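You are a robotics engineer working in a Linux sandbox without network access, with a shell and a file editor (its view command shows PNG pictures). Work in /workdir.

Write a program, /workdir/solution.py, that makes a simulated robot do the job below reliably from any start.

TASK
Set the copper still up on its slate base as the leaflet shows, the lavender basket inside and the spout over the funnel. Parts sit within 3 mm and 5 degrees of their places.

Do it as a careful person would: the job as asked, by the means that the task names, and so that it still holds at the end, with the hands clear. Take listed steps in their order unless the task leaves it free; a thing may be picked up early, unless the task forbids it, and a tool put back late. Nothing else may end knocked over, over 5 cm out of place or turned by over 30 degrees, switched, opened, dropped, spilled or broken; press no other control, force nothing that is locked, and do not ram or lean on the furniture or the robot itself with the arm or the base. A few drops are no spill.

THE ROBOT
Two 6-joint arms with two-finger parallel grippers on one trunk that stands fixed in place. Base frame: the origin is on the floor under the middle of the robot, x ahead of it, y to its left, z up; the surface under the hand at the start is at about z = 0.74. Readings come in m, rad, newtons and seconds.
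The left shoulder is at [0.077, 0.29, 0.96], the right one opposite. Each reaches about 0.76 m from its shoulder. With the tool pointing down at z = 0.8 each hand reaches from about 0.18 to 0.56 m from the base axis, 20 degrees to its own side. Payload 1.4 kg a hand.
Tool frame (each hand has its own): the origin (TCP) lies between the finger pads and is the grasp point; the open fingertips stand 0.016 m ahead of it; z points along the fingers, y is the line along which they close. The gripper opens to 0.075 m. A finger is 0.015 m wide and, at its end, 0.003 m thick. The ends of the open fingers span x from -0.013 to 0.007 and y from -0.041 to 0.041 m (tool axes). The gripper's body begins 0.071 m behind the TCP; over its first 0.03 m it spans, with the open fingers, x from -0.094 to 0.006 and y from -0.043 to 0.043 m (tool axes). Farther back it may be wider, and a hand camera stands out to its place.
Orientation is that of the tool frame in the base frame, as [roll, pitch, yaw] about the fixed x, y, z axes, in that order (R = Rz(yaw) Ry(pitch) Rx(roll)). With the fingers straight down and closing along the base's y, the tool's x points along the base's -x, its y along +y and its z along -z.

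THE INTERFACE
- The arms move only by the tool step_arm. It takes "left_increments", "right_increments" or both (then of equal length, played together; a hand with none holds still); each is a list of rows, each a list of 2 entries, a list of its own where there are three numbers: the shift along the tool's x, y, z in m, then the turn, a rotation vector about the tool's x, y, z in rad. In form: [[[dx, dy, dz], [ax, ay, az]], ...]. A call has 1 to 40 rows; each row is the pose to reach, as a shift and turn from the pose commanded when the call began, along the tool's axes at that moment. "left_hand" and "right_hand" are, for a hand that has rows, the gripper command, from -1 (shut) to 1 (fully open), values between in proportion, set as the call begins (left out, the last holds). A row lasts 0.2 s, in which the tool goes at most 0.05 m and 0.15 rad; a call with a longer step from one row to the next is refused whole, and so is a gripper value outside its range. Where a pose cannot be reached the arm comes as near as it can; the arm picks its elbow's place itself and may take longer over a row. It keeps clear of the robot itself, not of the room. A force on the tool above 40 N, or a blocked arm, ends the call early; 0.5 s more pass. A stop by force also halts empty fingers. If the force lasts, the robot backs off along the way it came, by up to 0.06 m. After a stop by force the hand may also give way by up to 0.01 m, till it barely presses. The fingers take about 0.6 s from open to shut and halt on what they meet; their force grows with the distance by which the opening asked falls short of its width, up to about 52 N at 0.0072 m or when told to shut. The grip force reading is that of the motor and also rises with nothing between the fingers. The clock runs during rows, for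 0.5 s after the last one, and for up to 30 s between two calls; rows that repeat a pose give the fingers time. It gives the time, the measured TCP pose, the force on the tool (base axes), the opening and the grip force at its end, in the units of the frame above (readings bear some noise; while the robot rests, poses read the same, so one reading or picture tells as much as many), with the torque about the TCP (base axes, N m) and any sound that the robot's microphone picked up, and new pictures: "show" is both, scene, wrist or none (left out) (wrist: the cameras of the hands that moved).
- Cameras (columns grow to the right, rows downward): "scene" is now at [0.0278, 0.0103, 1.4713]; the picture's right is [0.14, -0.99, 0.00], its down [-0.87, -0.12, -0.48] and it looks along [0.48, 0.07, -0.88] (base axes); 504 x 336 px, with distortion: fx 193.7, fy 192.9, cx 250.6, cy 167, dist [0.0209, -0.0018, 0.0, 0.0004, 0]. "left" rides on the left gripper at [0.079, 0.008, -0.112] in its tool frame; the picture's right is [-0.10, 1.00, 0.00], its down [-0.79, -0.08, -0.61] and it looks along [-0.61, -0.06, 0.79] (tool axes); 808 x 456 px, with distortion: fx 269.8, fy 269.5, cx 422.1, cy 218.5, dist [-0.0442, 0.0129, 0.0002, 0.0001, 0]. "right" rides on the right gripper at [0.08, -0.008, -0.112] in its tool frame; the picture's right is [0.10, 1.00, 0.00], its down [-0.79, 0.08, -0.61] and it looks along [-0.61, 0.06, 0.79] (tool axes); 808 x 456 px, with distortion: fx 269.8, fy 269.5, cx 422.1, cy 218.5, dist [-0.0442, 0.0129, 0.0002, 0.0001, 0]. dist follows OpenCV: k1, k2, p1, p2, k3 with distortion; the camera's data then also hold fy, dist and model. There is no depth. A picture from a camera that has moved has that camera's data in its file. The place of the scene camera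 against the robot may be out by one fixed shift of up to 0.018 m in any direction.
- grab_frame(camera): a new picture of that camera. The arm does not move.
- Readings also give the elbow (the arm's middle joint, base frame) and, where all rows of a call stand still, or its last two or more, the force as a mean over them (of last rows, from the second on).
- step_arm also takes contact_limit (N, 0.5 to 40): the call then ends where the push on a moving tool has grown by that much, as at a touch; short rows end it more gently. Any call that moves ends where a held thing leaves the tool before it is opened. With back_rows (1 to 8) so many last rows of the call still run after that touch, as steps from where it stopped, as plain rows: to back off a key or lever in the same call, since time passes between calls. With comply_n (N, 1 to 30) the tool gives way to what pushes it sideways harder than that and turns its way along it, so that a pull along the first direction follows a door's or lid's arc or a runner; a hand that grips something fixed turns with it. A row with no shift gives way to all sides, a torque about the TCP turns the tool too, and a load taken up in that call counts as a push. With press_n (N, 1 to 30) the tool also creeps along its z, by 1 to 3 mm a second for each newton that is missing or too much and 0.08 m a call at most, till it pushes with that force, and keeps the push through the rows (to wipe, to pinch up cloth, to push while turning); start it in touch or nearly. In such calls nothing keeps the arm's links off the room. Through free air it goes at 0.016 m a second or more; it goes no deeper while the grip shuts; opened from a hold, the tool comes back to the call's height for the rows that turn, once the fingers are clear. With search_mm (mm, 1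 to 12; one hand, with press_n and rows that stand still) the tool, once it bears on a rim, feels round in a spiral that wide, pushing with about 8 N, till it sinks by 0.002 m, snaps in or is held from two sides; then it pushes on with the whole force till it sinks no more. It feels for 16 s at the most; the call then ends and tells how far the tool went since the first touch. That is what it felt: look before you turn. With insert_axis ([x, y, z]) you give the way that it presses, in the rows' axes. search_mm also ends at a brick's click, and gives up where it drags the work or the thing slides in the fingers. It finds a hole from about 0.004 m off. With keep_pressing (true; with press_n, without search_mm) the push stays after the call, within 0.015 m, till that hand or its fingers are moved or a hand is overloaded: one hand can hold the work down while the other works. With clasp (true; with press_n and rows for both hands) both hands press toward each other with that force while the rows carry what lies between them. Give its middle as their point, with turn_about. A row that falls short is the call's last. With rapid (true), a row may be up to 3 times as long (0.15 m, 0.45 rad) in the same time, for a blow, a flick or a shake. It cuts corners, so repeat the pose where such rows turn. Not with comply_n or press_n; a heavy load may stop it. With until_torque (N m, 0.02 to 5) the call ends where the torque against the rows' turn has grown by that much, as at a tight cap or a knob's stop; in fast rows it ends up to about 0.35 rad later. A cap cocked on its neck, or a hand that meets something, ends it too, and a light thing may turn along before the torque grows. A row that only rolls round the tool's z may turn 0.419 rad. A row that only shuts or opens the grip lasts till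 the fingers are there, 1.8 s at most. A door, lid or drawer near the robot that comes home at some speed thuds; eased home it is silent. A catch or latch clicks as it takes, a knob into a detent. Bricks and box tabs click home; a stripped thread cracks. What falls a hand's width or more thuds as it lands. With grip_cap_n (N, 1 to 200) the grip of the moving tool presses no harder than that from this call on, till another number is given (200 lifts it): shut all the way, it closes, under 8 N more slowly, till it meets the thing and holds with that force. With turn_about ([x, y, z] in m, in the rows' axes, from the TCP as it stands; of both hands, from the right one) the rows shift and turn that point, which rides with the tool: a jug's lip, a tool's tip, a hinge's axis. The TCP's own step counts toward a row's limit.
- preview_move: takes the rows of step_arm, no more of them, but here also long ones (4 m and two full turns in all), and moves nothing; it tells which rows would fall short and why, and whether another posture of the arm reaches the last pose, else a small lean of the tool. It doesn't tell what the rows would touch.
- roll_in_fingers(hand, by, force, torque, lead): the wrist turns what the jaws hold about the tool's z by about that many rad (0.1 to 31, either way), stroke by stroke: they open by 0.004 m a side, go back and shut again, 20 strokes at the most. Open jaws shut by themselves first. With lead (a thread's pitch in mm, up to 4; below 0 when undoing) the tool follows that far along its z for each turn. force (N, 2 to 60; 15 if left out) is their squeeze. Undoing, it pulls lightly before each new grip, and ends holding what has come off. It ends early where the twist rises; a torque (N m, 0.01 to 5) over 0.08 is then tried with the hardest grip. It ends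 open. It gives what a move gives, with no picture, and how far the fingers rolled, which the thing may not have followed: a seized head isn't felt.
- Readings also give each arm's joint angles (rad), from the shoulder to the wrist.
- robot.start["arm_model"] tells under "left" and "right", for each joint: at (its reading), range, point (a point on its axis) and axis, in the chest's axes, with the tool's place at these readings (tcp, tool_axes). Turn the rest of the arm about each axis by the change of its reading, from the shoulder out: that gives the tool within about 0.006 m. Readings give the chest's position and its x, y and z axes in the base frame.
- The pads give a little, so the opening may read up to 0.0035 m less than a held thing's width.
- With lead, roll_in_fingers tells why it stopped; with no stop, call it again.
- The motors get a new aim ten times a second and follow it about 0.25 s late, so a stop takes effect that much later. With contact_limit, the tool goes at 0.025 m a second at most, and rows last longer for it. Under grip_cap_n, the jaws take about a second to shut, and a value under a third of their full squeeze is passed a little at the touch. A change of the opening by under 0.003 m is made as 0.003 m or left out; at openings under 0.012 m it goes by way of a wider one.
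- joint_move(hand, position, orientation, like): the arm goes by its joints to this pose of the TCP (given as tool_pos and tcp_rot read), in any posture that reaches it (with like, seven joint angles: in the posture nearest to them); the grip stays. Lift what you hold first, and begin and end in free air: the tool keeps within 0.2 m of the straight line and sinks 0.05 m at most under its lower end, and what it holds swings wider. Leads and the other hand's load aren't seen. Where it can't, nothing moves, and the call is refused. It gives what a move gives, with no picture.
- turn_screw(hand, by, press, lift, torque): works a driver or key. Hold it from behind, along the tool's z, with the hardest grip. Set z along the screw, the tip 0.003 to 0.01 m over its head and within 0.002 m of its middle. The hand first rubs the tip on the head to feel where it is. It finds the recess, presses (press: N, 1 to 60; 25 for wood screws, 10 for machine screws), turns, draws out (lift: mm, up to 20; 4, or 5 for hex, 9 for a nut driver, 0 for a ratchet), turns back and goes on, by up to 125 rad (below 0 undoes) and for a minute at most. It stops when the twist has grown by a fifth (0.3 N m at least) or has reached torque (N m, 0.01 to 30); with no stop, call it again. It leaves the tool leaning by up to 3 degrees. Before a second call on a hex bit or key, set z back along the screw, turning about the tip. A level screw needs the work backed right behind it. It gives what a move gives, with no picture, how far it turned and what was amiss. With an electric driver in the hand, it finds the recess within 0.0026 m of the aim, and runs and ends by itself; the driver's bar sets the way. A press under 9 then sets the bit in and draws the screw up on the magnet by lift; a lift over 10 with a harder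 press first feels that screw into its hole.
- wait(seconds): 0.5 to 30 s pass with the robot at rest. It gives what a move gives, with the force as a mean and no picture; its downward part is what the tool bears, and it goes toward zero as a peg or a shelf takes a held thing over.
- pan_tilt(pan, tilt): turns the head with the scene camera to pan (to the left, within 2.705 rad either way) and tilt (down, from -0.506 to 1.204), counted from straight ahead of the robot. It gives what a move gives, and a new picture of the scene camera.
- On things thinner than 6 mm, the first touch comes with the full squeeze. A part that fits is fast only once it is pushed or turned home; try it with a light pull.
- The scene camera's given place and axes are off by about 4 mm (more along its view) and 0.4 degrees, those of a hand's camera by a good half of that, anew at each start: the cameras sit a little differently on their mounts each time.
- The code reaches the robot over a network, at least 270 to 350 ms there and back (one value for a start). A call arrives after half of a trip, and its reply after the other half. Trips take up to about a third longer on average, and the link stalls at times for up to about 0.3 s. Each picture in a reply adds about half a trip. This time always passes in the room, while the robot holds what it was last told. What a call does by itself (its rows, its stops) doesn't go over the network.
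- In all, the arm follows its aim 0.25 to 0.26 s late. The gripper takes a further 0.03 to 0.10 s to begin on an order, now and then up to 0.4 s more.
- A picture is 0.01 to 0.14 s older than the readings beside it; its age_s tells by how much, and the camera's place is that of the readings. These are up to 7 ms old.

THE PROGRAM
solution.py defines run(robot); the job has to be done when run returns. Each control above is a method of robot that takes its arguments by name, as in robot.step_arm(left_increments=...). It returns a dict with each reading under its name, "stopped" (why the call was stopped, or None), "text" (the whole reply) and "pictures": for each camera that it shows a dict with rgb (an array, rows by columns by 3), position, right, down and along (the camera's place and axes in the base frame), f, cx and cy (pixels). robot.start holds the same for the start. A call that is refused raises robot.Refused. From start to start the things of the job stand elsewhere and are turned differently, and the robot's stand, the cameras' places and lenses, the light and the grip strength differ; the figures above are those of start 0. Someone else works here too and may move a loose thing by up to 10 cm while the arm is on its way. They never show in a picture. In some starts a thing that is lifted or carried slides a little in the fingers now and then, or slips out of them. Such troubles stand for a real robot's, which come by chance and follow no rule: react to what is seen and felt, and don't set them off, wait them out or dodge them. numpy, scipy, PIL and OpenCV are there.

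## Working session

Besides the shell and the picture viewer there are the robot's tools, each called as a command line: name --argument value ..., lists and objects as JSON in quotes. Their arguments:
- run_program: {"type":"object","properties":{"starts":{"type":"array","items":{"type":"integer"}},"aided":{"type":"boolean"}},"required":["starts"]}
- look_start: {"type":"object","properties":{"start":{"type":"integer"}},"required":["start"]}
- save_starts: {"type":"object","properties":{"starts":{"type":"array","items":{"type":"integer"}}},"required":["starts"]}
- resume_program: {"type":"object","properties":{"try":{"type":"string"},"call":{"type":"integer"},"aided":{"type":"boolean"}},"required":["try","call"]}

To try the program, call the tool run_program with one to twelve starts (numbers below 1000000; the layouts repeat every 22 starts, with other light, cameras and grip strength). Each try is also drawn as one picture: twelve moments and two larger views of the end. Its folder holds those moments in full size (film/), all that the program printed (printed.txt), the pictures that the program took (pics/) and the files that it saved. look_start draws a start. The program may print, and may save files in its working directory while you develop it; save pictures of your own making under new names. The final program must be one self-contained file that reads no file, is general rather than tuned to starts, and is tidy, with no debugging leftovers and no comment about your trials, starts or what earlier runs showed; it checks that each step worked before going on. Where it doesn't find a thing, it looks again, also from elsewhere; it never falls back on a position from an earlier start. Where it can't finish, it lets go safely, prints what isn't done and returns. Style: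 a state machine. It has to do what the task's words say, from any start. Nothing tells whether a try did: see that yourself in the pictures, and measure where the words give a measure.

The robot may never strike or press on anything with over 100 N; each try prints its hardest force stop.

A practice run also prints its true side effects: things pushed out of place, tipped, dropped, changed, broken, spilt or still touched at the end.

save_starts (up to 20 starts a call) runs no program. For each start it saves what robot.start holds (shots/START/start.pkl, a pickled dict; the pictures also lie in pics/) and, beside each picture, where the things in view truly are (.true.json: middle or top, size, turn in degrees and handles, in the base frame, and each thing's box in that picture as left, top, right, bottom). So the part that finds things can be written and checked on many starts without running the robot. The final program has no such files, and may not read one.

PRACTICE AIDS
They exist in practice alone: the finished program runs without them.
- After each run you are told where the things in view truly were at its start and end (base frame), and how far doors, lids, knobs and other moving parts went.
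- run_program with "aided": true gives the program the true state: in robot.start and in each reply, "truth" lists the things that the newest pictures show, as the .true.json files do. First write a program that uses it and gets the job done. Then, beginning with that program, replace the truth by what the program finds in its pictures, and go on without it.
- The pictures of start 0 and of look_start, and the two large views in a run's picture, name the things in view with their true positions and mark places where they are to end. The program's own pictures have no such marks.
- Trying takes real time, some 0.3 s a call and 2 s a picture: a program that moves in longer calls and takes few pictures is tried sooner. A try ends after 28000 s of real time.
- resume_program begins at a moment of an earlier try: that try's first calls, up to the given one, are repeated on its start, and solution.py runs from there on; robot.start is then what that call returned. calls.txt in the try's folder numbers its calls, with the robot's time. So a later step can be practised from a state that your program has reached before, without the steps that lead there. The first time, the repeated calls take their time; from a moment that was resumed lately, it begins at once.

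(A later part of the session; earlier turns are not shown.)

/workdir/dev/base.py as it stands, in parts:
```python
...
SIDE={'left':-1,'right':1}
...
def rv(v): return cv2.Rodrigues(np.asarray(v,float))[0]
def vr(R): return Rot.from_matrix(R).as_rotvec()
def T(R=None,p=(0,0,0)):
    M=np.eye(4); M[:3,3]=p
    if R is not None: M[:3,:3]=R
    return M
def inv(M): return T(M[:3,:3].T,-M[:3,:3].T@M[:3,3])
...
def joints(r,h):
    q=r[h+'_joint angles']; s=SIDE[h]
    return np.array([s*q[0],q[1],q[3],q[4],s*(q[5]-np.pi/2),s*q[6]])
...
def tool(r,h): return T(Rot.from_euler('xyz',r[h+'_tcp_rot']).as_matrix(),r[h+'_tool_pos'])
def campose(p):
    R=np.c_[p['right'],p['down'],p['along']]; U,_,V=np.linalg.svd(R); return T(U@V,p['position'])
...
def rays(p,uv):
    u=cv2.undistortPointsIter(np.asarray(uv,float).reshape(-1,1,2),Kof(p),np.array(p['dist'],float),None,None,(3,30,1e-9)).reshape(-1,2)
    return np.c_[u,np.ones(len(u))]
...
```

```bash
cd /workdir; cut -c1-150 runs/005_start3/printed.txt | head -32; python3 -c "
import pickle
L=pickle.load(open('runs/005_start3/log.pkl','rb'))
print(L[-1]['text']); print(L[-1]['taken'], L[-2]['text'][-300:])"
```

```text
/workdir/runs/005_start3 2 1798406422.4348178
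[-0.7     0.1     1.4     0.0443  0.2314  0.1103]
stopped stopped in row 15 (right hand): the arm was blocked (forearm on something outside); the commanded pose is now the measured one
[0. 0. 0. 0. 0. 0.]
left [-0.5042  0.2416  1.6498  1.2453  0.0083  0.0057] [ 1.087  -1.5451  2.242  -0.3843 -0.1807  0.0157] fk [ 0.0638  0.1893 -0.1594] [0.4, 0.2, 0.8]
left [-0.3254  0.4198  1.5346  1.2181  0.0366 -0.3554] [-0.1479  0.7305  0.8996  0.2791  0.2035 -0.1521] fk [0.3388 0.078  0.7838] [3.7, -2.2, -0.2]
left [-0.7436  0.2672  1.5739  1.2641  0.0101 -0.7978] [ 0.7103 -1.0627  0.1054 -0.11    0.4647 -0.1006] fk [-0.2268 -0.1989 -0.2077] [0.7, -0.5, 0.0]
left [-0.571   0.2374  1.633   1.3144 -0.1388 -0.9853] [-0.9037  0.0236  0.296   0.1158  0.5131 -0.227 ] fk [-0.4376  0.0379 -0.0814] [-0.9, 1.2, -0.1
left [-0.4354  0.3588  1.5885  1.2286 -0.121  -1.2182] [-1.4725  1.777   1.3947  0.2333 -0.0517 -0.4035] fk [ 0.1581 -0.0885 -0.3251] [-1.0, 0.6, 0.6]
left [ 0.0433  0.4313  1.675   1.2841  0.2197 -0.8901] [ 0.1657  0.4478  1.5829  0.1959 -0.4061  0.0455] fk [-0.0207  0.1456  0.3107] [-0.4, -0.5, 0.8
left [-0.7576  0.5291  1.2837  1.3071 -0.0298 -0.6376] [-1.3286 -1.2207  2.1792 -0.4057  0.1733  0.058 ] fk [-0.3033  0.1319  0.1904] [-1.8, 0.9, -1.0
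left [-0.92    0.5842  1.2687  1.2768 -0.2787 -0.9587] [-0.996  -0.6972  2.0422 -0.2061  0.4025 -0.1459] fk [-0.1945 -0.0191 -0.1982] [-1.1, 1.9, -0.6
left [-0.9819  0.9307  0.8778  1.3714 -0.5265 -0.916 ] [-0.629  -0.2638  1.4315 -0.197   0.3377  0.1737] fk [-0.0659  0.222  -0.055 ] [1.2, -1.6, 0.8]
left [-0.963   0.4436  1.6968  1.0397 -0.5938 -1.2051] [-0.718  -1.1753 -1.2159  0.0788  0.4946 -0.0555] fk [0.1355 0.4238 0.1383] [0.9, -2.0, 0.3]
left [-0.938  -0.0458  2.1321  0.583  -0.3741 -1.6439] [ 0.0328  0.1667  1.3059  0.3621  0.1279 -0.2939] fk [ 0.4478  0.4527 -0.3687] [0.6, -1.1, 0.8]
left [-0.3539 -0.1679  1.9784  1.0529 -0.0315 -1.0318] [ 0.6567  0.786  -0.8822  0.2508  0.1943  0.1238] fk [-0.3112 -0.0343 -0.1418] [-0.1, -1.2, -0.
left [-0.4849 -0.1051  2.0379  1.0749 -0.1396  0.0111] [-0.302  -0.6656  1.8745 -0.1202 -0.0487  0.1855] fk [-0.1123 -0.0348 -0.2285] [0.2, -0.2, 0.2]
left [-0.4702  0.1552  1.9541  0.7639 -0.0089  0.0357] [-1.3213  0.8272  2.2638  0.0823  0.2727  0.0222] fk [-0.0671 -0.0304  0.1187] [-1.1, -1.3, 0.6
left [-0.3365 -0.0367  2.1556  0.7442 -0.1422 -0.1895] [ 0.5083 -0.7819  0.7802 -0.0484  0.5895 -0.1876] fk [-0.1137 -0.0863 -0.2578] [1.3, -0.2, 0.8]
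left [-0.8281 -0.3969  2.3598  0.7003  0.0059  0.3625] [ 0.6624 -0.0325  2.4414  0.0616  0.3481  0.2396] fk [0.132  0.2748 0.1734] [0.3, -0.6, 0.1]
left [-0.938   0.1149  1.9004  0.7853  0.0033  0.7152] [-2.0418  0.2688  0.4809 -0.2521  0.1209  0.1274] fk [ 0.1146 -0.1219  0.2235] [-0.6, 1.8, -1.1
left [-0.9001  0.4492  1.4251  1.1853 -0.0357  0.7293] [-2.005  -0.7918  1.5942 -0.4198  0.29   -0.2489] fk [-0.0261  0.3     0.1814] [-0.9, 1.1, -1.0
left [-0.604   0.4646  1.4821  1.3656 -0.09    0.3151] [-0.752  -0.6339  1.3397 -0.3332  0.1416 -0.331 ] fk [0.0342 0.1558 0.2422] [-0.3, -0.6, 0.5]
left [-0.6367  0.1956  2.0477  0.3071  0.1918  0.4341] [-0.8064  1.2321 -0.213   0.4386  0.3131  0.4768] fk [ 0.1703  0.2412 -0.2875] [1.5, -0.9, -0.5
left [-0.6121 -0.0176  2.238   0.533   0.337   1.4649] [ 0.1176 -0.4074  0.5658 -0.0609  0.1518  0.0657] fk [-0.2611  0.1636 -0.1994] [-0.2, -0.3, -0.
left [-0.3799 -0.3915  2.5794  0.3424  0.4692  1.5257] [0.4252 0.2189 1.2792 0.2326 0.3328 0.0971] fk [-0.0068  0.2133 -0.0873] [0.3, -0.1, 0.4]
left [-0.3666  0.2322  1.676   1.0101  0.1704  1.7613] [-0.3984  0.0681  1.6396 -0.3076  0.1899 -0.1216] fk [-0.1638  0.253  -0.1255] [-0.2, -0.1, -0.
left [-0.6436  0.7938  1.0898  1.1932 -0.0551 -1.8266] [-2.1454 -0.1229  1.5702 -0.0951  0.0415 -0.0348] fk [-0.4384  0.0046 -0.4924] [-1.8, 0.8, -0.7
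right [ 0.2795  0.2638  1.6048  1.085  -0.3993 -0.109 ] [ 4.8514 -8.6354 -0.7048 -0.3154  0.1377 -1.376 ] fk [-0.0765 -0.2736  0.0621] [0.8, 0.1, 0.4]
right [ 0.6924  0.2796  1.4586  1.3565 -0.0316  0.1906] [ 4.9159 -4.0439  0.5276 -0.1198  0.0692 -1.0391] fk [-0.1022  0.0319  0.1859] [1.1, 0.7, 1.2]
right [0.975  0.3808 1.4117 1.2666 0.1019 0.2106] [ 7.2084 -3.3313  1.4506  0.0855  0.2309 -1.2842] fk [-0.0655 -0.0413  0.3042] [0.3, 0.4, 1.6]
right [0.9288 0.632  1.265  1.2096 0.1374 0.6277] [ 6.4439 -4.8718  0.4163 -0.1152  0.4422 -1.0917] fk [-0.6096  0.0924 -0.5439] [-1.6, -1.5, -0.2]
time_s: 163.7
left_tool_pos: [0.1993, 0.5193, 1.0216]
left_tcp_rot: [3.138, -0.003, -2.27]
left_force: [-0.1, -0.5, -1.3]
left_ft_torque: [0.02, -0.02, 0.0]
left_finger_gap: 0.0749
left_grip_force: 0.1
left_joint angles: [-0.983, 0.134, 0.0, 1.518, 1.492, 1.576, -0.112]
left_elbow: [0.091, 0.346, 1.2221]
right_tool_pos: [0.245, -0.4604, 1.0222]
right_tcp_rot: [3.138, -0.042, 2.52]
right_force: [2.1, 2.0, 0.7]
right_ft_torque: [0.09, 0.01, 0.01]
right_finger_gap: 0.0749
right_grip_force: 0.1
right_joint angles: [-0.7, 0.112, 0.0, 1.546, 1.525, 1.569, -0.079]
right_elbow: [0.0981, -0.332, 1.222]
right joints allow a turn about the tool's z of: [2.269, -2.094]
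the right forearm leant on something, up to 36 N
chest position: [-0.0002, 0.0, 0.9601]
chest axes: [[1.0, -0.0002, 0.0], [0.0002, 1.0, -0.0001], [0.0, 0.0001, 1.0]]
head pan, tilt: [0.147, 1.15]
hardest press of base, trunk or arm so far: 52 N
stops so far: 2
stopped in row 20 (right hand): the arm was blocked (forearm on something outside); the commanded pose is now the measured one
 04]
right_elbow: [0.2269, -0.167, 1.14]
right joints allow a turn about the tool's z of: [0.0, -0.524]
chest position: [-0.0001, 0.0, 0.9601]
chest axes: [[1.0, 0.0, 0.0], [0.0, 1.0, 0.0], [0.0, 0.0, 1.0]]
head pan, tilt: [0.147, 1.15]
hardest press of base, trunk or arm so far: 52 N
stops so far: 1
```

View /workdir/runs/005_start3/film.png

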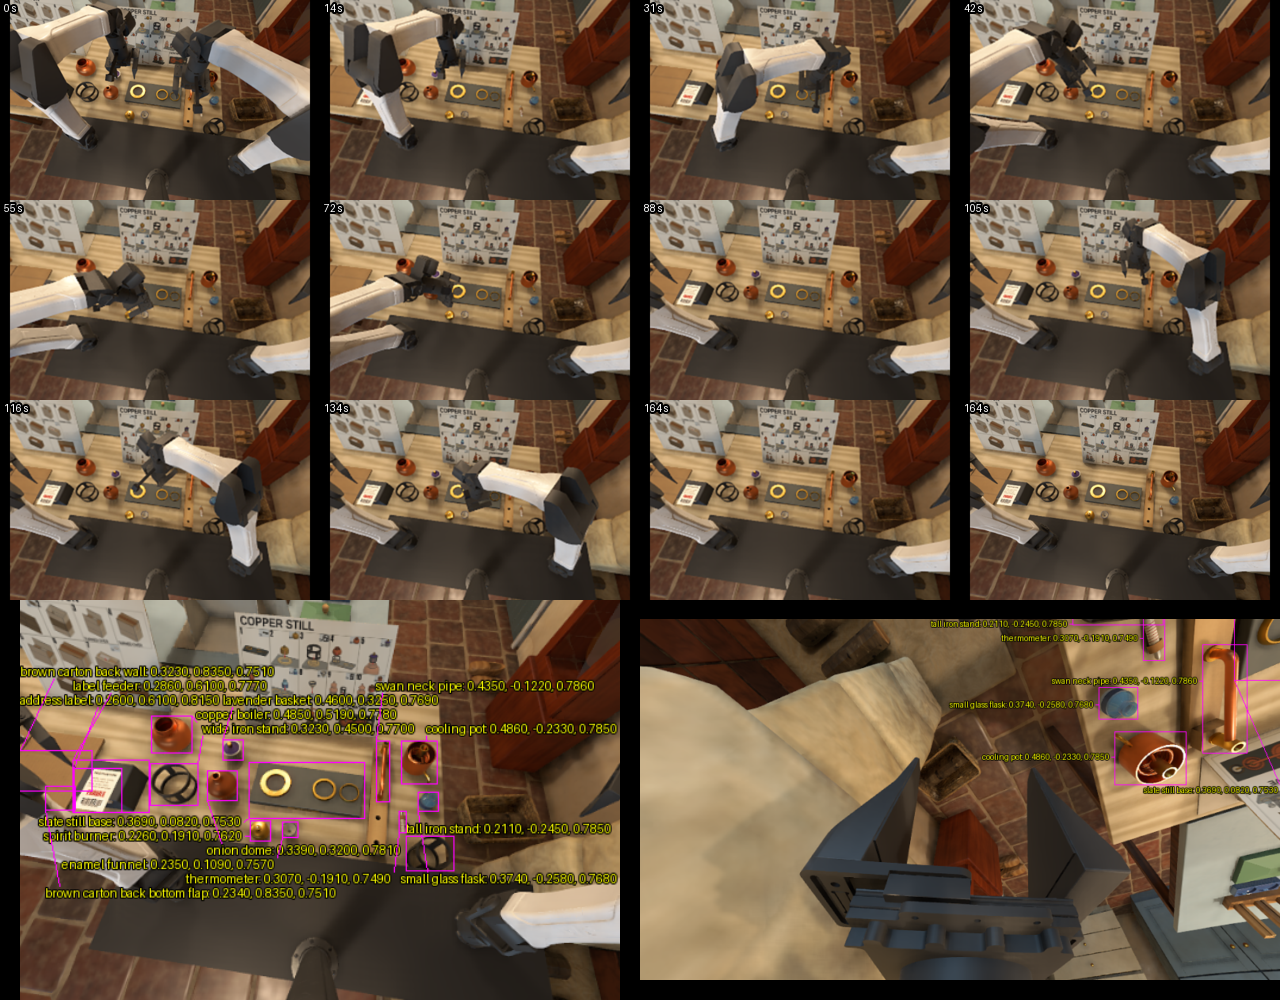

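```bash
cd /workdir; cat > tmp/m.py <<'E'
import sys; sys.path.insert(0,'dev')
from base import *
L=pickle.load(open('runs/005_start3/log.pkl','rb'))
ims=[list(r['pictures'].values())[0]['rgb'] for r in L[:48]]
sd=[np.std([cv2.GaussianBlur(i,(0,0),1).astype(float) for i in ims[k*24:k*24+24]],0).mean(2) for k in (0,1)]
me=[np.mean([i.astype(float) for i in ims[k*24:k*24+24]],0) for k in (0,1)]
m=np.vstack([np.hstack([ims[3],ims[17]]),np.hstack([ims[30],ims[41]]),np.hstack(me).astype(np.uint8)])
cv2.imwrite('tmp/a.png',m[...,::-1])
E
python3 tmp/m.py
```

```text
(no output)
```

View /workdir/tmp/a.png

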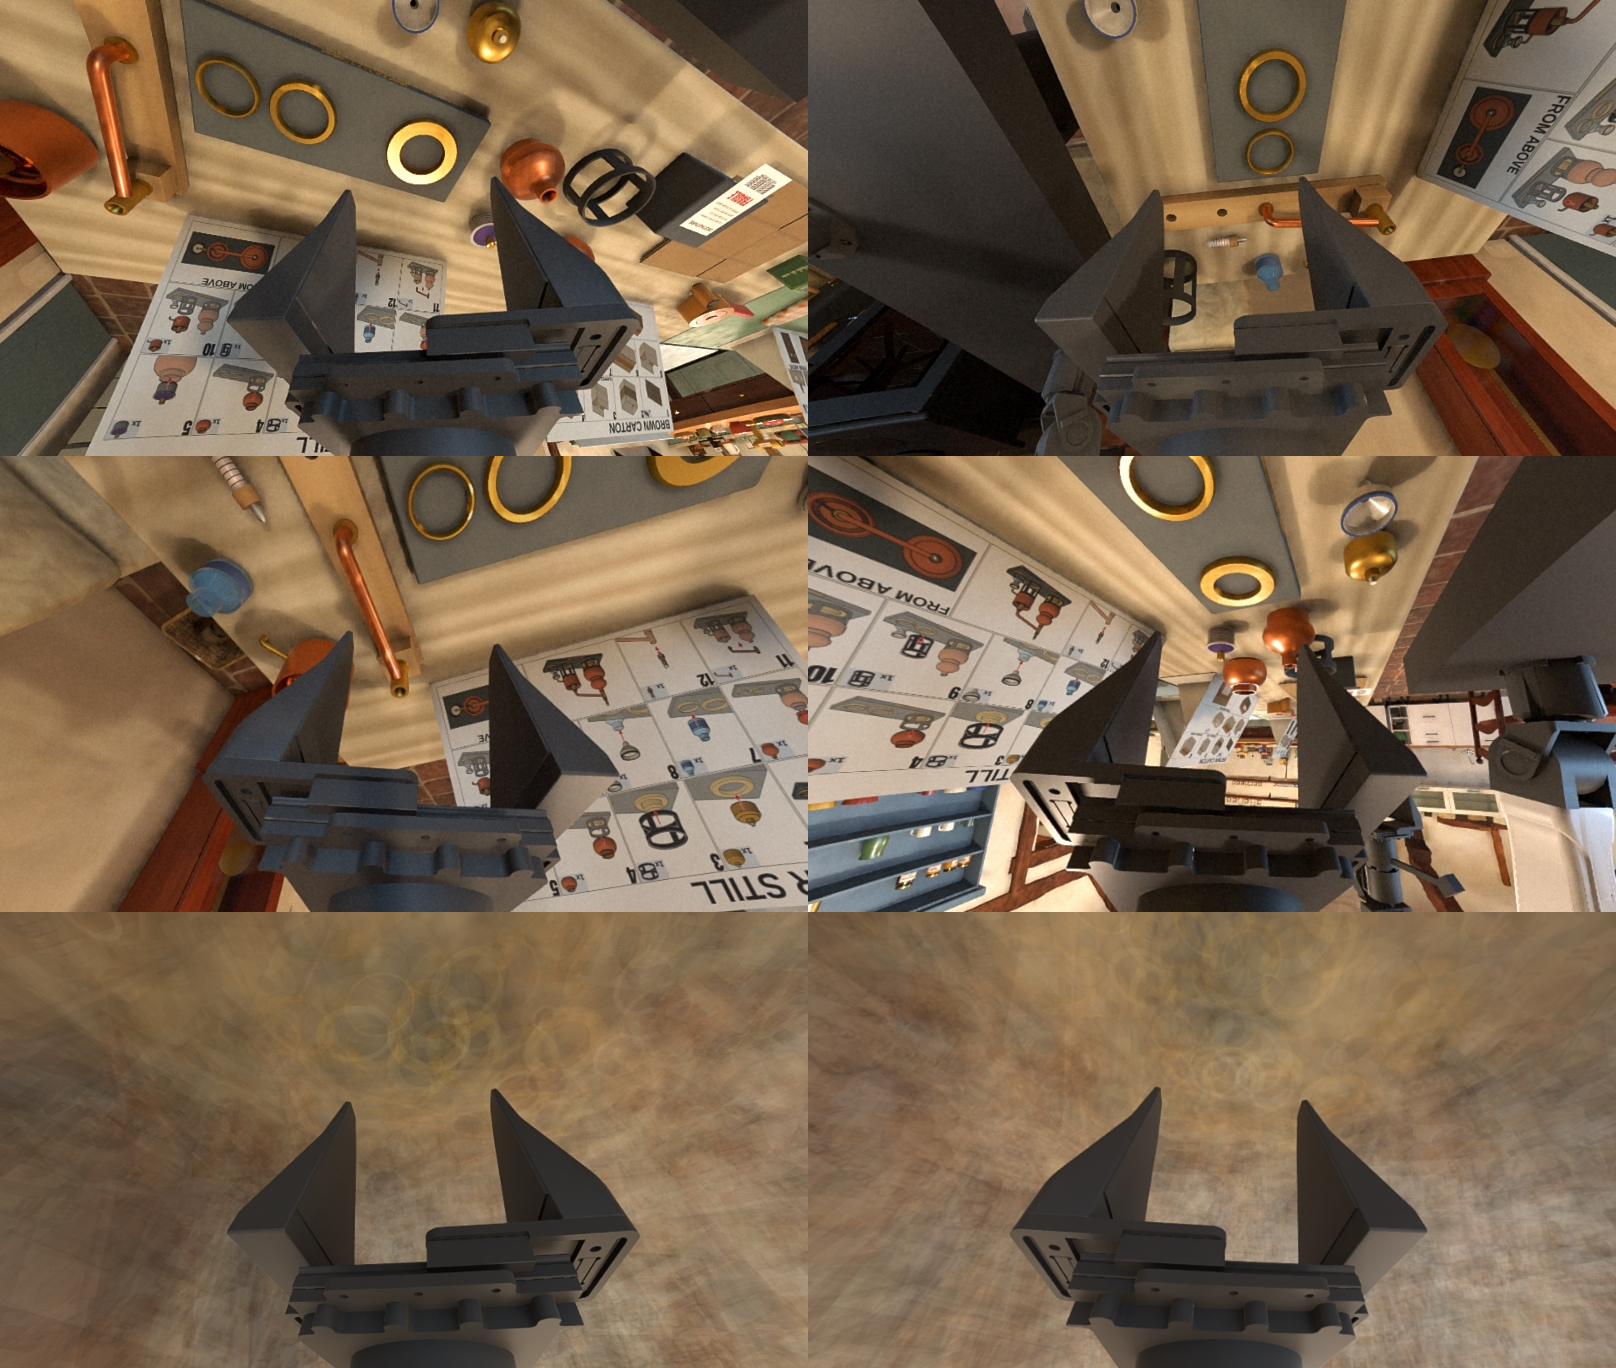

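```bash
cd /workdir; cat > dev/sfm.py <<'E'
from base import *
import scipy.sparse as sp
from scipy.sparse.csgraph import connected_components
def gmask(h):
    m=np.full((456,808),255,np.uint8)
    P=np.array([[220,320],[345,175],[362,185],[362,345],[420,345],[422,305],[495,305],[485,170],[505,170],[650,315],[600,400],[590,456],[270,456],[280,380]])
    if h=='right': P=P*[-1,1]+[844,0]
    cv2.fillPoly(m,[P.astype(np.int32)],0); return m
def feats(p,h):
    g=cv2.cvtColor(p['rgb'],cv2.COLOR_RGB2GRAY)
    k,d=cv2.SIFT_create(2500,contrastThreshold=0.02,enable_precise_upscale=True).detectAndCompute(g,gmask(h) if h in SIDE else None)
    uv=np.array([a.pt for a in k]); d=np.sqrt(d/d.sum(1,keepdims=True))
    return uv,rays(p,uv)[:,:2],d.astype(np.float32)
def match(a,b):
    S=a[2]@b[2].T; j=S.argmax(1); i=np.arange(len(j)); best=S[i,j]; back=S.argmax(0); S[i,j]=-1; sec=S.max(1)
    ok=(back[j]==i)&(np.sqrt(np.maximum(2-2*best,0))<0.8*np.sqrt(np.maximum(2-2*sec,1e-9)))
    return i[ok],j[ok]
def skew(v):
    S=np.zeros(v.shape[:-1]+(3,3)); S[...,0,1]=-v[...,2]; S[...,0,2]=v[...,1]; S[...,1,0]=v[...,2]; S[...,1,2]=-v[...,0]; S[...,2,0]=-v[...,1]; S[...,2,1]=v[...,0]; return S
def tracks(F,C,minm=20):
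    off=np.cumsum([0]+[len(f[0]) for f in F]); E=[]
    for a in range(len(F)):
        for b in range(a):
            i,j=match(F[a],F[b])
            if len(i)<minm: continue
            Em,inl=cv2.findEssentialMat(F[a][1][i],F[b][1][j],np.eye(3),cv2.USAC_MAGSAC,0.999,1.2/270)
            if Em is None or inl.sum()<minm: continue
            inl=inl.ravel()>0
            E.append(np.c_[i[inl]+off[a],j[inl]+off[b]])
    E=np.vstack(E); n=off[-1]
    _,lab=connected_components(sp.coo_matrix((np.ones(len(E)),(E[:,0],E[:,1])),(n,n)),directed=False)
    ci=np.repeat(np.arange(len(F)),np.diff(off)); x=np.vstack([f[1] for f in F]); uv=np.vstack([f[0] for f in F])
    cnt=np.bincount(lab); u,c=np.unique(lab*1000+ci,return_counts=True); bad=np.zeros(len(cnt),bool); bad[u[c>1]//1000]=True
    ok=(cnt[lab]>=3)&~bad[lab]; pi=np.unique(lab[ok],return_inverse=True)[1]
    return ci[ok],pi,x[ok]
def triang(C,ci,pi,x):
    d=np.einsum('nij,nj->ni',C[ci,:3,:3],np.c_[x,np.ones(len(x))]); d/=np.linalg.norm(d,axis=1,keepdims=True)
    A=np.eye(3)-d[:,:,None]*d[:,None]; n=pi.max()+1; H=np.zeros((n,3,3)); g=np.zeros((n,3)); o=C[ci,:3,3]
    np.add.at(H,pi,A+1e-5*np.eye(3)); np.add.at(g,pi,np.einsum('nij,nj->ni',A,o)+1e-5*(o+0.5*d))
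    return np.linalg.solve(H,g[...,None])[...,0]
def ba(C0,ci,pi,x,sp_=0.01,sr=0.05,C=None,verbose=True):
    C=(C0 if C is None else C).copy(); X=triang(C,ci,pi,x); nc=len(C)
    for it,s in enumerate([30,20,10,10,5,5,3,3,2,2,1,1,1,1,1,1,.7,.7,.7,.7]):
        if it in(2,4,6): X=triang(C,ci,pi,x)
        R=C[ci,:3,:3]; d=X[pi]-C[ci,:3,3]; Q=np.einsum('nji,nj->ni',R,d); z=np.maximum(Q[:,2],0.03)
        r=(Q[:,:2]/z[:,None]-x)*270; e=np.linalg.norm(r,axis=1); w=(Q[:,2]>0.03)/(1+(e/s)**2)**(1 if it<10 else 2)/max(s*.5,.4)**2
        Jq=np.zeros((len(x),2,3)); Jq[:,0,0]=Jq[:,1,1]=270/z; Jq[:,:,2]=-270*Q[:,:2]/z[:,None]**2
        Jx=Jq@R.transpose(0,2,1); Jc=np.concatenate([-Jx,Jx@skew(d)],2)
        V=np.zeros((len(X),3,3)); np.add.at(V,pi,w[:,None,None]*Jx.transpose(0,2,1)@Jx); V+=np.eye(3)*(1+1e-5*np.trace(V,axis1=1,axis2=2))[:,None,None]
        gx=np.zeros((len(X),3)); np.add.at(gx,pi,w[:,None]*np.einsum('nij,ni->nj',Jx,r))
        U=np.zeros((nc,6,6)); np.add.at(U,ci,w[:,None,None]*Jc.transpose(0,2,1)@Jc); gc=np.zeros((nc,6)); np.add.at(gc,ci,w[:,None]*np.einsum('nij,ni->nj',Jc,r))
        pw=np.r_[[sp_**-2]*3,[sr**-2]*3]; pr=np.array([np.r_[a[:3,3]-b[:3,3],vr(a[:3,:3]@b[:3,:3].T)] for a,b in zip(C,C0)])
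        U+=np.diag(pw); gc+=pw*pr
        Wb=w[:,None,None]*Jc.transpose(0,2,1)@Jx; Vi=np.linalg.inv(V)
        mk=lambda B: sp.csr_matrix((B.ravel(),(np.broadcast_to(ci[:,None,None]*6+np.arange(6)[:,None],B.shape).ravel(),np.broadcast_to(pi[:,None,None]*3+np.arange(3),B.shape).ravel())),(6*nc,3*len(X)))
        W=mk(Wb); Y=mk(Wb@Vi[pi]); S=sp.block_diag(list(U)).toarray()-(Y@W.T).toarray()
        dc=-np.linalg.solve(S,gc.ravel()-Y@gx.ravel()); X=X-np.einsum('nij,nj->ni',Vi,gx+(W.T@dc).reshape(-1,3))
        for c,u in zip(C,dc.reshape(-1,6)): c[:3,3]+=u[:3]; c[:3,:3]=rv(u[3:])@c[:3,:3]
    if verbose: print('ba median',np.median(e),'inl',(e<1.5).mean(),'per cam',np.bincount(ci[e<1.5],minlength=nc))
    return C,X,e
def load(run):
    V=[]
    for r in pickle.load(open(run+'/log.pkl','rb')):
        for h,p in r['pictures'].items():
            if h in SIDE: V.append(dict(h=h,p=p,r=r,q=joints(r,h),M=tool(r,h),C0=campose(p),tag=r.get('tag')))
    return V
def solve(run,V=None):
    V=V or load(run); F=[feats(v['p'],v['h']) for v in V]; C0=np.array([v['C0'] for v in V])
    ci,pi,x=tracks(F,C0); C,X,e=ba(C0,ci,pi,x)
    for v,c in zip(V,C): v['C']=c
    pickle.dump((V,ci,pi,x,X,e),open(run+'/sfm.pkl','wb')); return V
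if __name__=='__main__':
    import sys
    V=solve(sys.argv[1])
    for v in V:
        E=v['C']@inv(v['C0']); Mt=E@v['M']
        print(v['h'],v['q'],'tcp',((Mt-v['M'])[:3,3]*1000).round(1),'rot',(vr(E[:3,:3])/D).round(2),'tool',(v['M'][:3,:3].T@vr(E[:3,:3])/D).round(2))
E
time python3 dev/sfm.py runs/005_start3
```

```text
ba median 0.3008776282274828 inl 0.7987182730415718 per cam [148 127 148 295 324  85 134 216 180 197 232 288  99 147 136 159  48  69 122 128  15  49  68 151 241 311 226 248 226 235 279 296 255 292 208 122 311 152 207  37  93 375
 395 342 218 308 335 195]
left [-0.504   0.243   1.639   1.25    0.0118  0.003 ] tcp [ 4.5 -2.7  2. ] rot [-0.26  0.19  3.15] tool [ 0.28 -0.   -3.15]
left [-0.325   0.422   1.525   1.229   0.0328 -0.354 ] tcp [ 6.8 -2.9  2. ] rot [-0.02  0.06  3.01] tool [ 0.15  0.01 -3.01]
left [-0.742   0.278   1.562   1.271   0.0178 -0.792 ] tcp [ 1.5 -0.9  2.1] rot [-0.23  0.57  3.04] tool [ 0.17  0.47 -3.06]
left [-0.571   0.243   1.627   1.325  -0.1342 -0.981 ] tcp [ 5.2 -1.6  1.4] rot [-0.58 -0.55  3.  ] tool [ 0.5   0.09 -3.06]
left [-0.435   0.353   1.592   1.232  -0.1252 -1.211 ] tcp [ 6.3 -1.6  1.7] rot [-0.41 -0.61  3.  ] tool [ 0.4   0.09 -3.06]
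left [ 0.044   0.422   1.677   1.283   0.2168 -0.892 ] tcp [11.3  1.   0.6] rot [ 1.09 -0.08  3.1 ] tool [ 0.45 -0.77 -3.16]
left [-0.759   0.525   1.281   1.312  -0.0222 -0.641 ] tcp [-0.1 -3.5  0.1] rot [-0.33  0.46  3.05] tool [ 0.28  0.43 -3.06]
left [-0.92    0.585   1.26    1.286  -0.2702 -0.956 ] tcp [-1.4 -1.7 -1.1] rot [-1.23 -0.06  2.97] tool [ 0.53  0.44 -3.15]
left [-0.981   0.932   0.869   1.381  -0.5202 -0.916 ] tcp [-1.9 -2.3 -4.4] rot [-2.06 -0.69  2.68] tool [ 0.81  0.23 -3.35]
left [-0.963   0.45    1.691   1.044  -0.5882 -1.204 ] tcp [ 0.4 -0.4 -0.8] rot [-2.43 -0.98  2.3 ] tool [ 1.05  0.33 -3.3 ]
left [-0.935  -0.044   2.124   0.593  -0.3722 -1.637 ] tcp [-0.7  0.3  3.4] rot [-2.7   1.26  1.67] tool [ 0.25  1.59 -3.01]
left [-0.353  -0.162   1.976   1.056  -0.0352 -1.033 ] tcp [7.8 0.7 5.4] rot [-1.51  0.31  2.68] tool [ 0.49  0.58 -3.  ]
left [-0.487  -0.106   2.032   1.082  -0.1392  0.005 ] tcp [ 5.6 -0.6  2.7] rot [-1.36 -0.23  3.02] tool [ 0.68 -0.4  -3.23]
left [-0.469   0.15    1.95    0.777  -0.0072  0.035 ] tcp [ 3.6 -2.2  2.9] rot [-1.41  0.72  2.5 ] tool [ 0.87 -0.01 -2.83]
left [-0.337  -0.026   2.142   0.757  -0.1382 -0.187 ] tcp [ 7.4 -1.   3.5] rot [-1.78 -0.11  2.57] tool [ 0.94 -0.11 -2.98]
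left [-0.824  -0.391   2.344   0.716   0.0068  0.36  ] tcp [0.3 2.4 4.1] rot [-1.63  2.11  2.22] tool [ 1.34 -0.28 -3.19]
left [-0.941   0.106   1.908   0.782   0.0048  0.709 ] tcp [-2.1  0.6  0.3] rot [-0.94  2.    2.51] tool [ 1.17 -0.47 -3.09]
left [-0.902   0.443   1.426   1.189  -0.0282  0.731 ] tcp [-3.6  0.5 -0.6] rot [-0.58  1.04  2.5 ] tool [ 0.89 -0.44 -2.58]
left [-0.604   0.461   1.48    1.37   -0.0842  0.319 ] tcp [ 2.7 -3.7 -1.3] rot [-0.06 -0.91  3.21] tool [-0.09 -0.51 -3.3 ]
left [-0.637   0.197   2.044   0.318   0.1848  0.428 ] tcp [-2.2 -1.4  2.4] rot [-1.51  2.75  1.79] tool [ 1.57  0.08 -3.25]
left [-0.611  -0.016   2.234   0.538   0.3408  1.464 ] tcp [-1.4  0.2  1.5] rot [-0.57  2.45  1.97] tool [ 0.85 -0.91 -2.95]
left [-0.38   -0.389   2.569   0.356   0.4658  1.525 ] tcp [1.5 1.3 6.1] rot [-1.22  3.24  1.15] tool [ 1.31 -1.21 -3.18]
left [-0.363   0.232   1.669   1.021   0.1778  1.765 ] tcp [ 2.8 -2.7  1.1] rot [-1.05  1.24  2.52] tool [ 0.12 -0.88 -2.86]
left [-0.646   0.784   1.103   1.19   -0.0522 -1.827 ] tcp [ 1.5 -2.3 -1.4] rot [-0.51  0.39  3.22] tool [-0.28  0.37 -3.25]
right [ 0.253   0.271   1.597   1.091  -0.3948 -0.112 ] tcp [-4.7 -3.2 -1.6] rot [-0.06 -1.05 -1.44] tool [ 0.74 -1.38  0.87]
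right [ 0.674   0.284   1.45    1.361  -0.0298  0.188 ] tcp [-2.7  1.9 -0.8] rot [ 0.55 -0.84 -1.35] tool [-0.05 -1.05  1.32]
right [0.951  0.387  1.396  1.276  0.0982 0.209 ] tcp [-0.9  5.   0.4] rot [ 0.72 -0.65 -1.4 ] tool [ 0.05 -0.85  1.48]
right [0.908  0.639  1.255  1.22   0.1322 0.625 ] tcp [-0.   3.2 -0.7] rot [ 0.65 -0.62 -1.24] tool [-0.33 -0.66  1.35]
right [ 0.599   0.649   1.103   1.285  -0.0318  0.583 ] tcp [ 0.3 -3.2 -1.4] rot [ 0.3  -0.74 -1.55] tool [-0.18 -0.87  1.5 ]
right [ 0.637   0.796   1.016   1.183  -0.0188  0.374 ] tcp [ 0.9 -2.9 -1.6] rot [ 0.35 -0.74 -1.56] tool [ 0.05 -0.91  1.5 ]
right [ 0.483   0.583   1.318   1.159  -0.0188  0.88  ] tcp [-2.5 -4.2 -2.1] rot [ 0.22 -0.66 -1.25] tool [-0.41 -0.62  1.22]
right [ 0.665   0.679   1.196   1.018  -0.0108  1.129 ] tcp [ 1.4 -3.8 -0.6] rot [ 0.32 -0.75 -1.43] tool [-0.49 -0.85  1.32]
right [1.018  0.597  1.236  1.115  0.0542 1.059 ] tcp [3.3 4.2 0.9] rot [ 0.61 -0.67 -1.43] tool [-0.44 -0.85  1.4 ]
right [0.859  0.675  1.175  1.068  0.1802 1.538 ] tcp [ 1.9 -1.2  0.3] rot [ 0.48 -0.58 -1.36] tool [-0.49 -0.44  1.41]
right [0.857  0.51   1.492  1.155  0.4242 1.689 ] tcp [-1.6 -1.1  0.3] rot [ 0.61 -0.37 -1.41] tool [-0.04  0.15  1.57]
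right [1.126  1.028  0.695  1.117  0.4122 1.428 ] tcp [5.7 2.9 1.3] rot [ 0.42 -0.45 -1.49] tool [ 0.12 -0.65  1.47]
right [1.239  0.88   0.988  1.026  0.5482 0.325 ] tcp [3.9 5.3 0.8] rot [ 0.43 -0.41 -1.65] tool [0.73 0.12 1.6 ]
right [ 0.963   0.789   1.082   1.105  -0.0328 -0.49  ] tcp [-0.1  4.7 -1.5] rot [ 0.59 -1.01 -1.34] tool [ 1.14 -0.64  1.2 ]
right [ 0.906   0.328   1.482   1.094   0.0542 -0.838 ] tcp [-4.7  3.9  0.9] rot [ 0.6  -0.85 -1.38] tool [ 1.1  -0.17  1.32]
right [ 1.016   0.518   1.55    0.976   0.0122 -1.009 ] tcp [-1.  5. -0.] rot [ 0.82 -0.67 -1.27] tool [ 1.01 -0.33  1.27]
right [ 0.841   0.241   1.929   0.415  -0.4098 -1.075 ] tcp [-2.3  2.9  3.1] rot [ 0.51 -1.14 -1.73] tool [1.98 0.46 0.64]
right [ 0.852   0.244   1.925   0.365  -0.1968 -0.155 ] tcp [0.4 1.6 2.6] rot [ 0.43 -1.1  -1.84] tool [ 1.68 -1.02  0.97]
right [ 0.944   0.098   1.899   0.696  -0.1448 -0.284 ] tcp [-1.6  4.5  2.6] rot [ 0.61 -0.99 -1.7 ] tool [ 1.45 -0.89  1.16]
right [ 0.768   0.476   1.702   0.403  -0.2478 -0.293 ] tcp [-0.2  0.5  1.8] rot [ 0.28 -1.07 -1.68] tool [ 1.65 -0.77  0.86]
right [1.143  0.55   1.513  0.571  0.3122 0.698 ] tcp [3.5 4.2 3.1] rot [ 0.45 -0.58 -1.59] tool [ 0.66 -0.87  1.36]
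right [0.93   0.22   1.841  0.817  0.1082 0.752 ] tcp [-1.1  3.7  0.9] rot [ 0.57 -0.8  -1.4 ] tool [-0.06 -1.03  1.37]
right [0.881  0.003  1.843  1.065  0.0912 0.665 ] tcp [-3.1  4.5  1.2] rot [ 0.64 -0.83 -1.37] tool [-0.13 -1.04  1.37]
right [ 0.672   0.82    0.913   1.328  -0.2778  1.904 ] tcp [ 0.4 -3.4 -3.2] rot [ 0.48 -1.2  -1.22] tool [-1.58  0.05  0.8 ]
real	1m12.286s
user	2m16.039s
sys	0m1.073s
```

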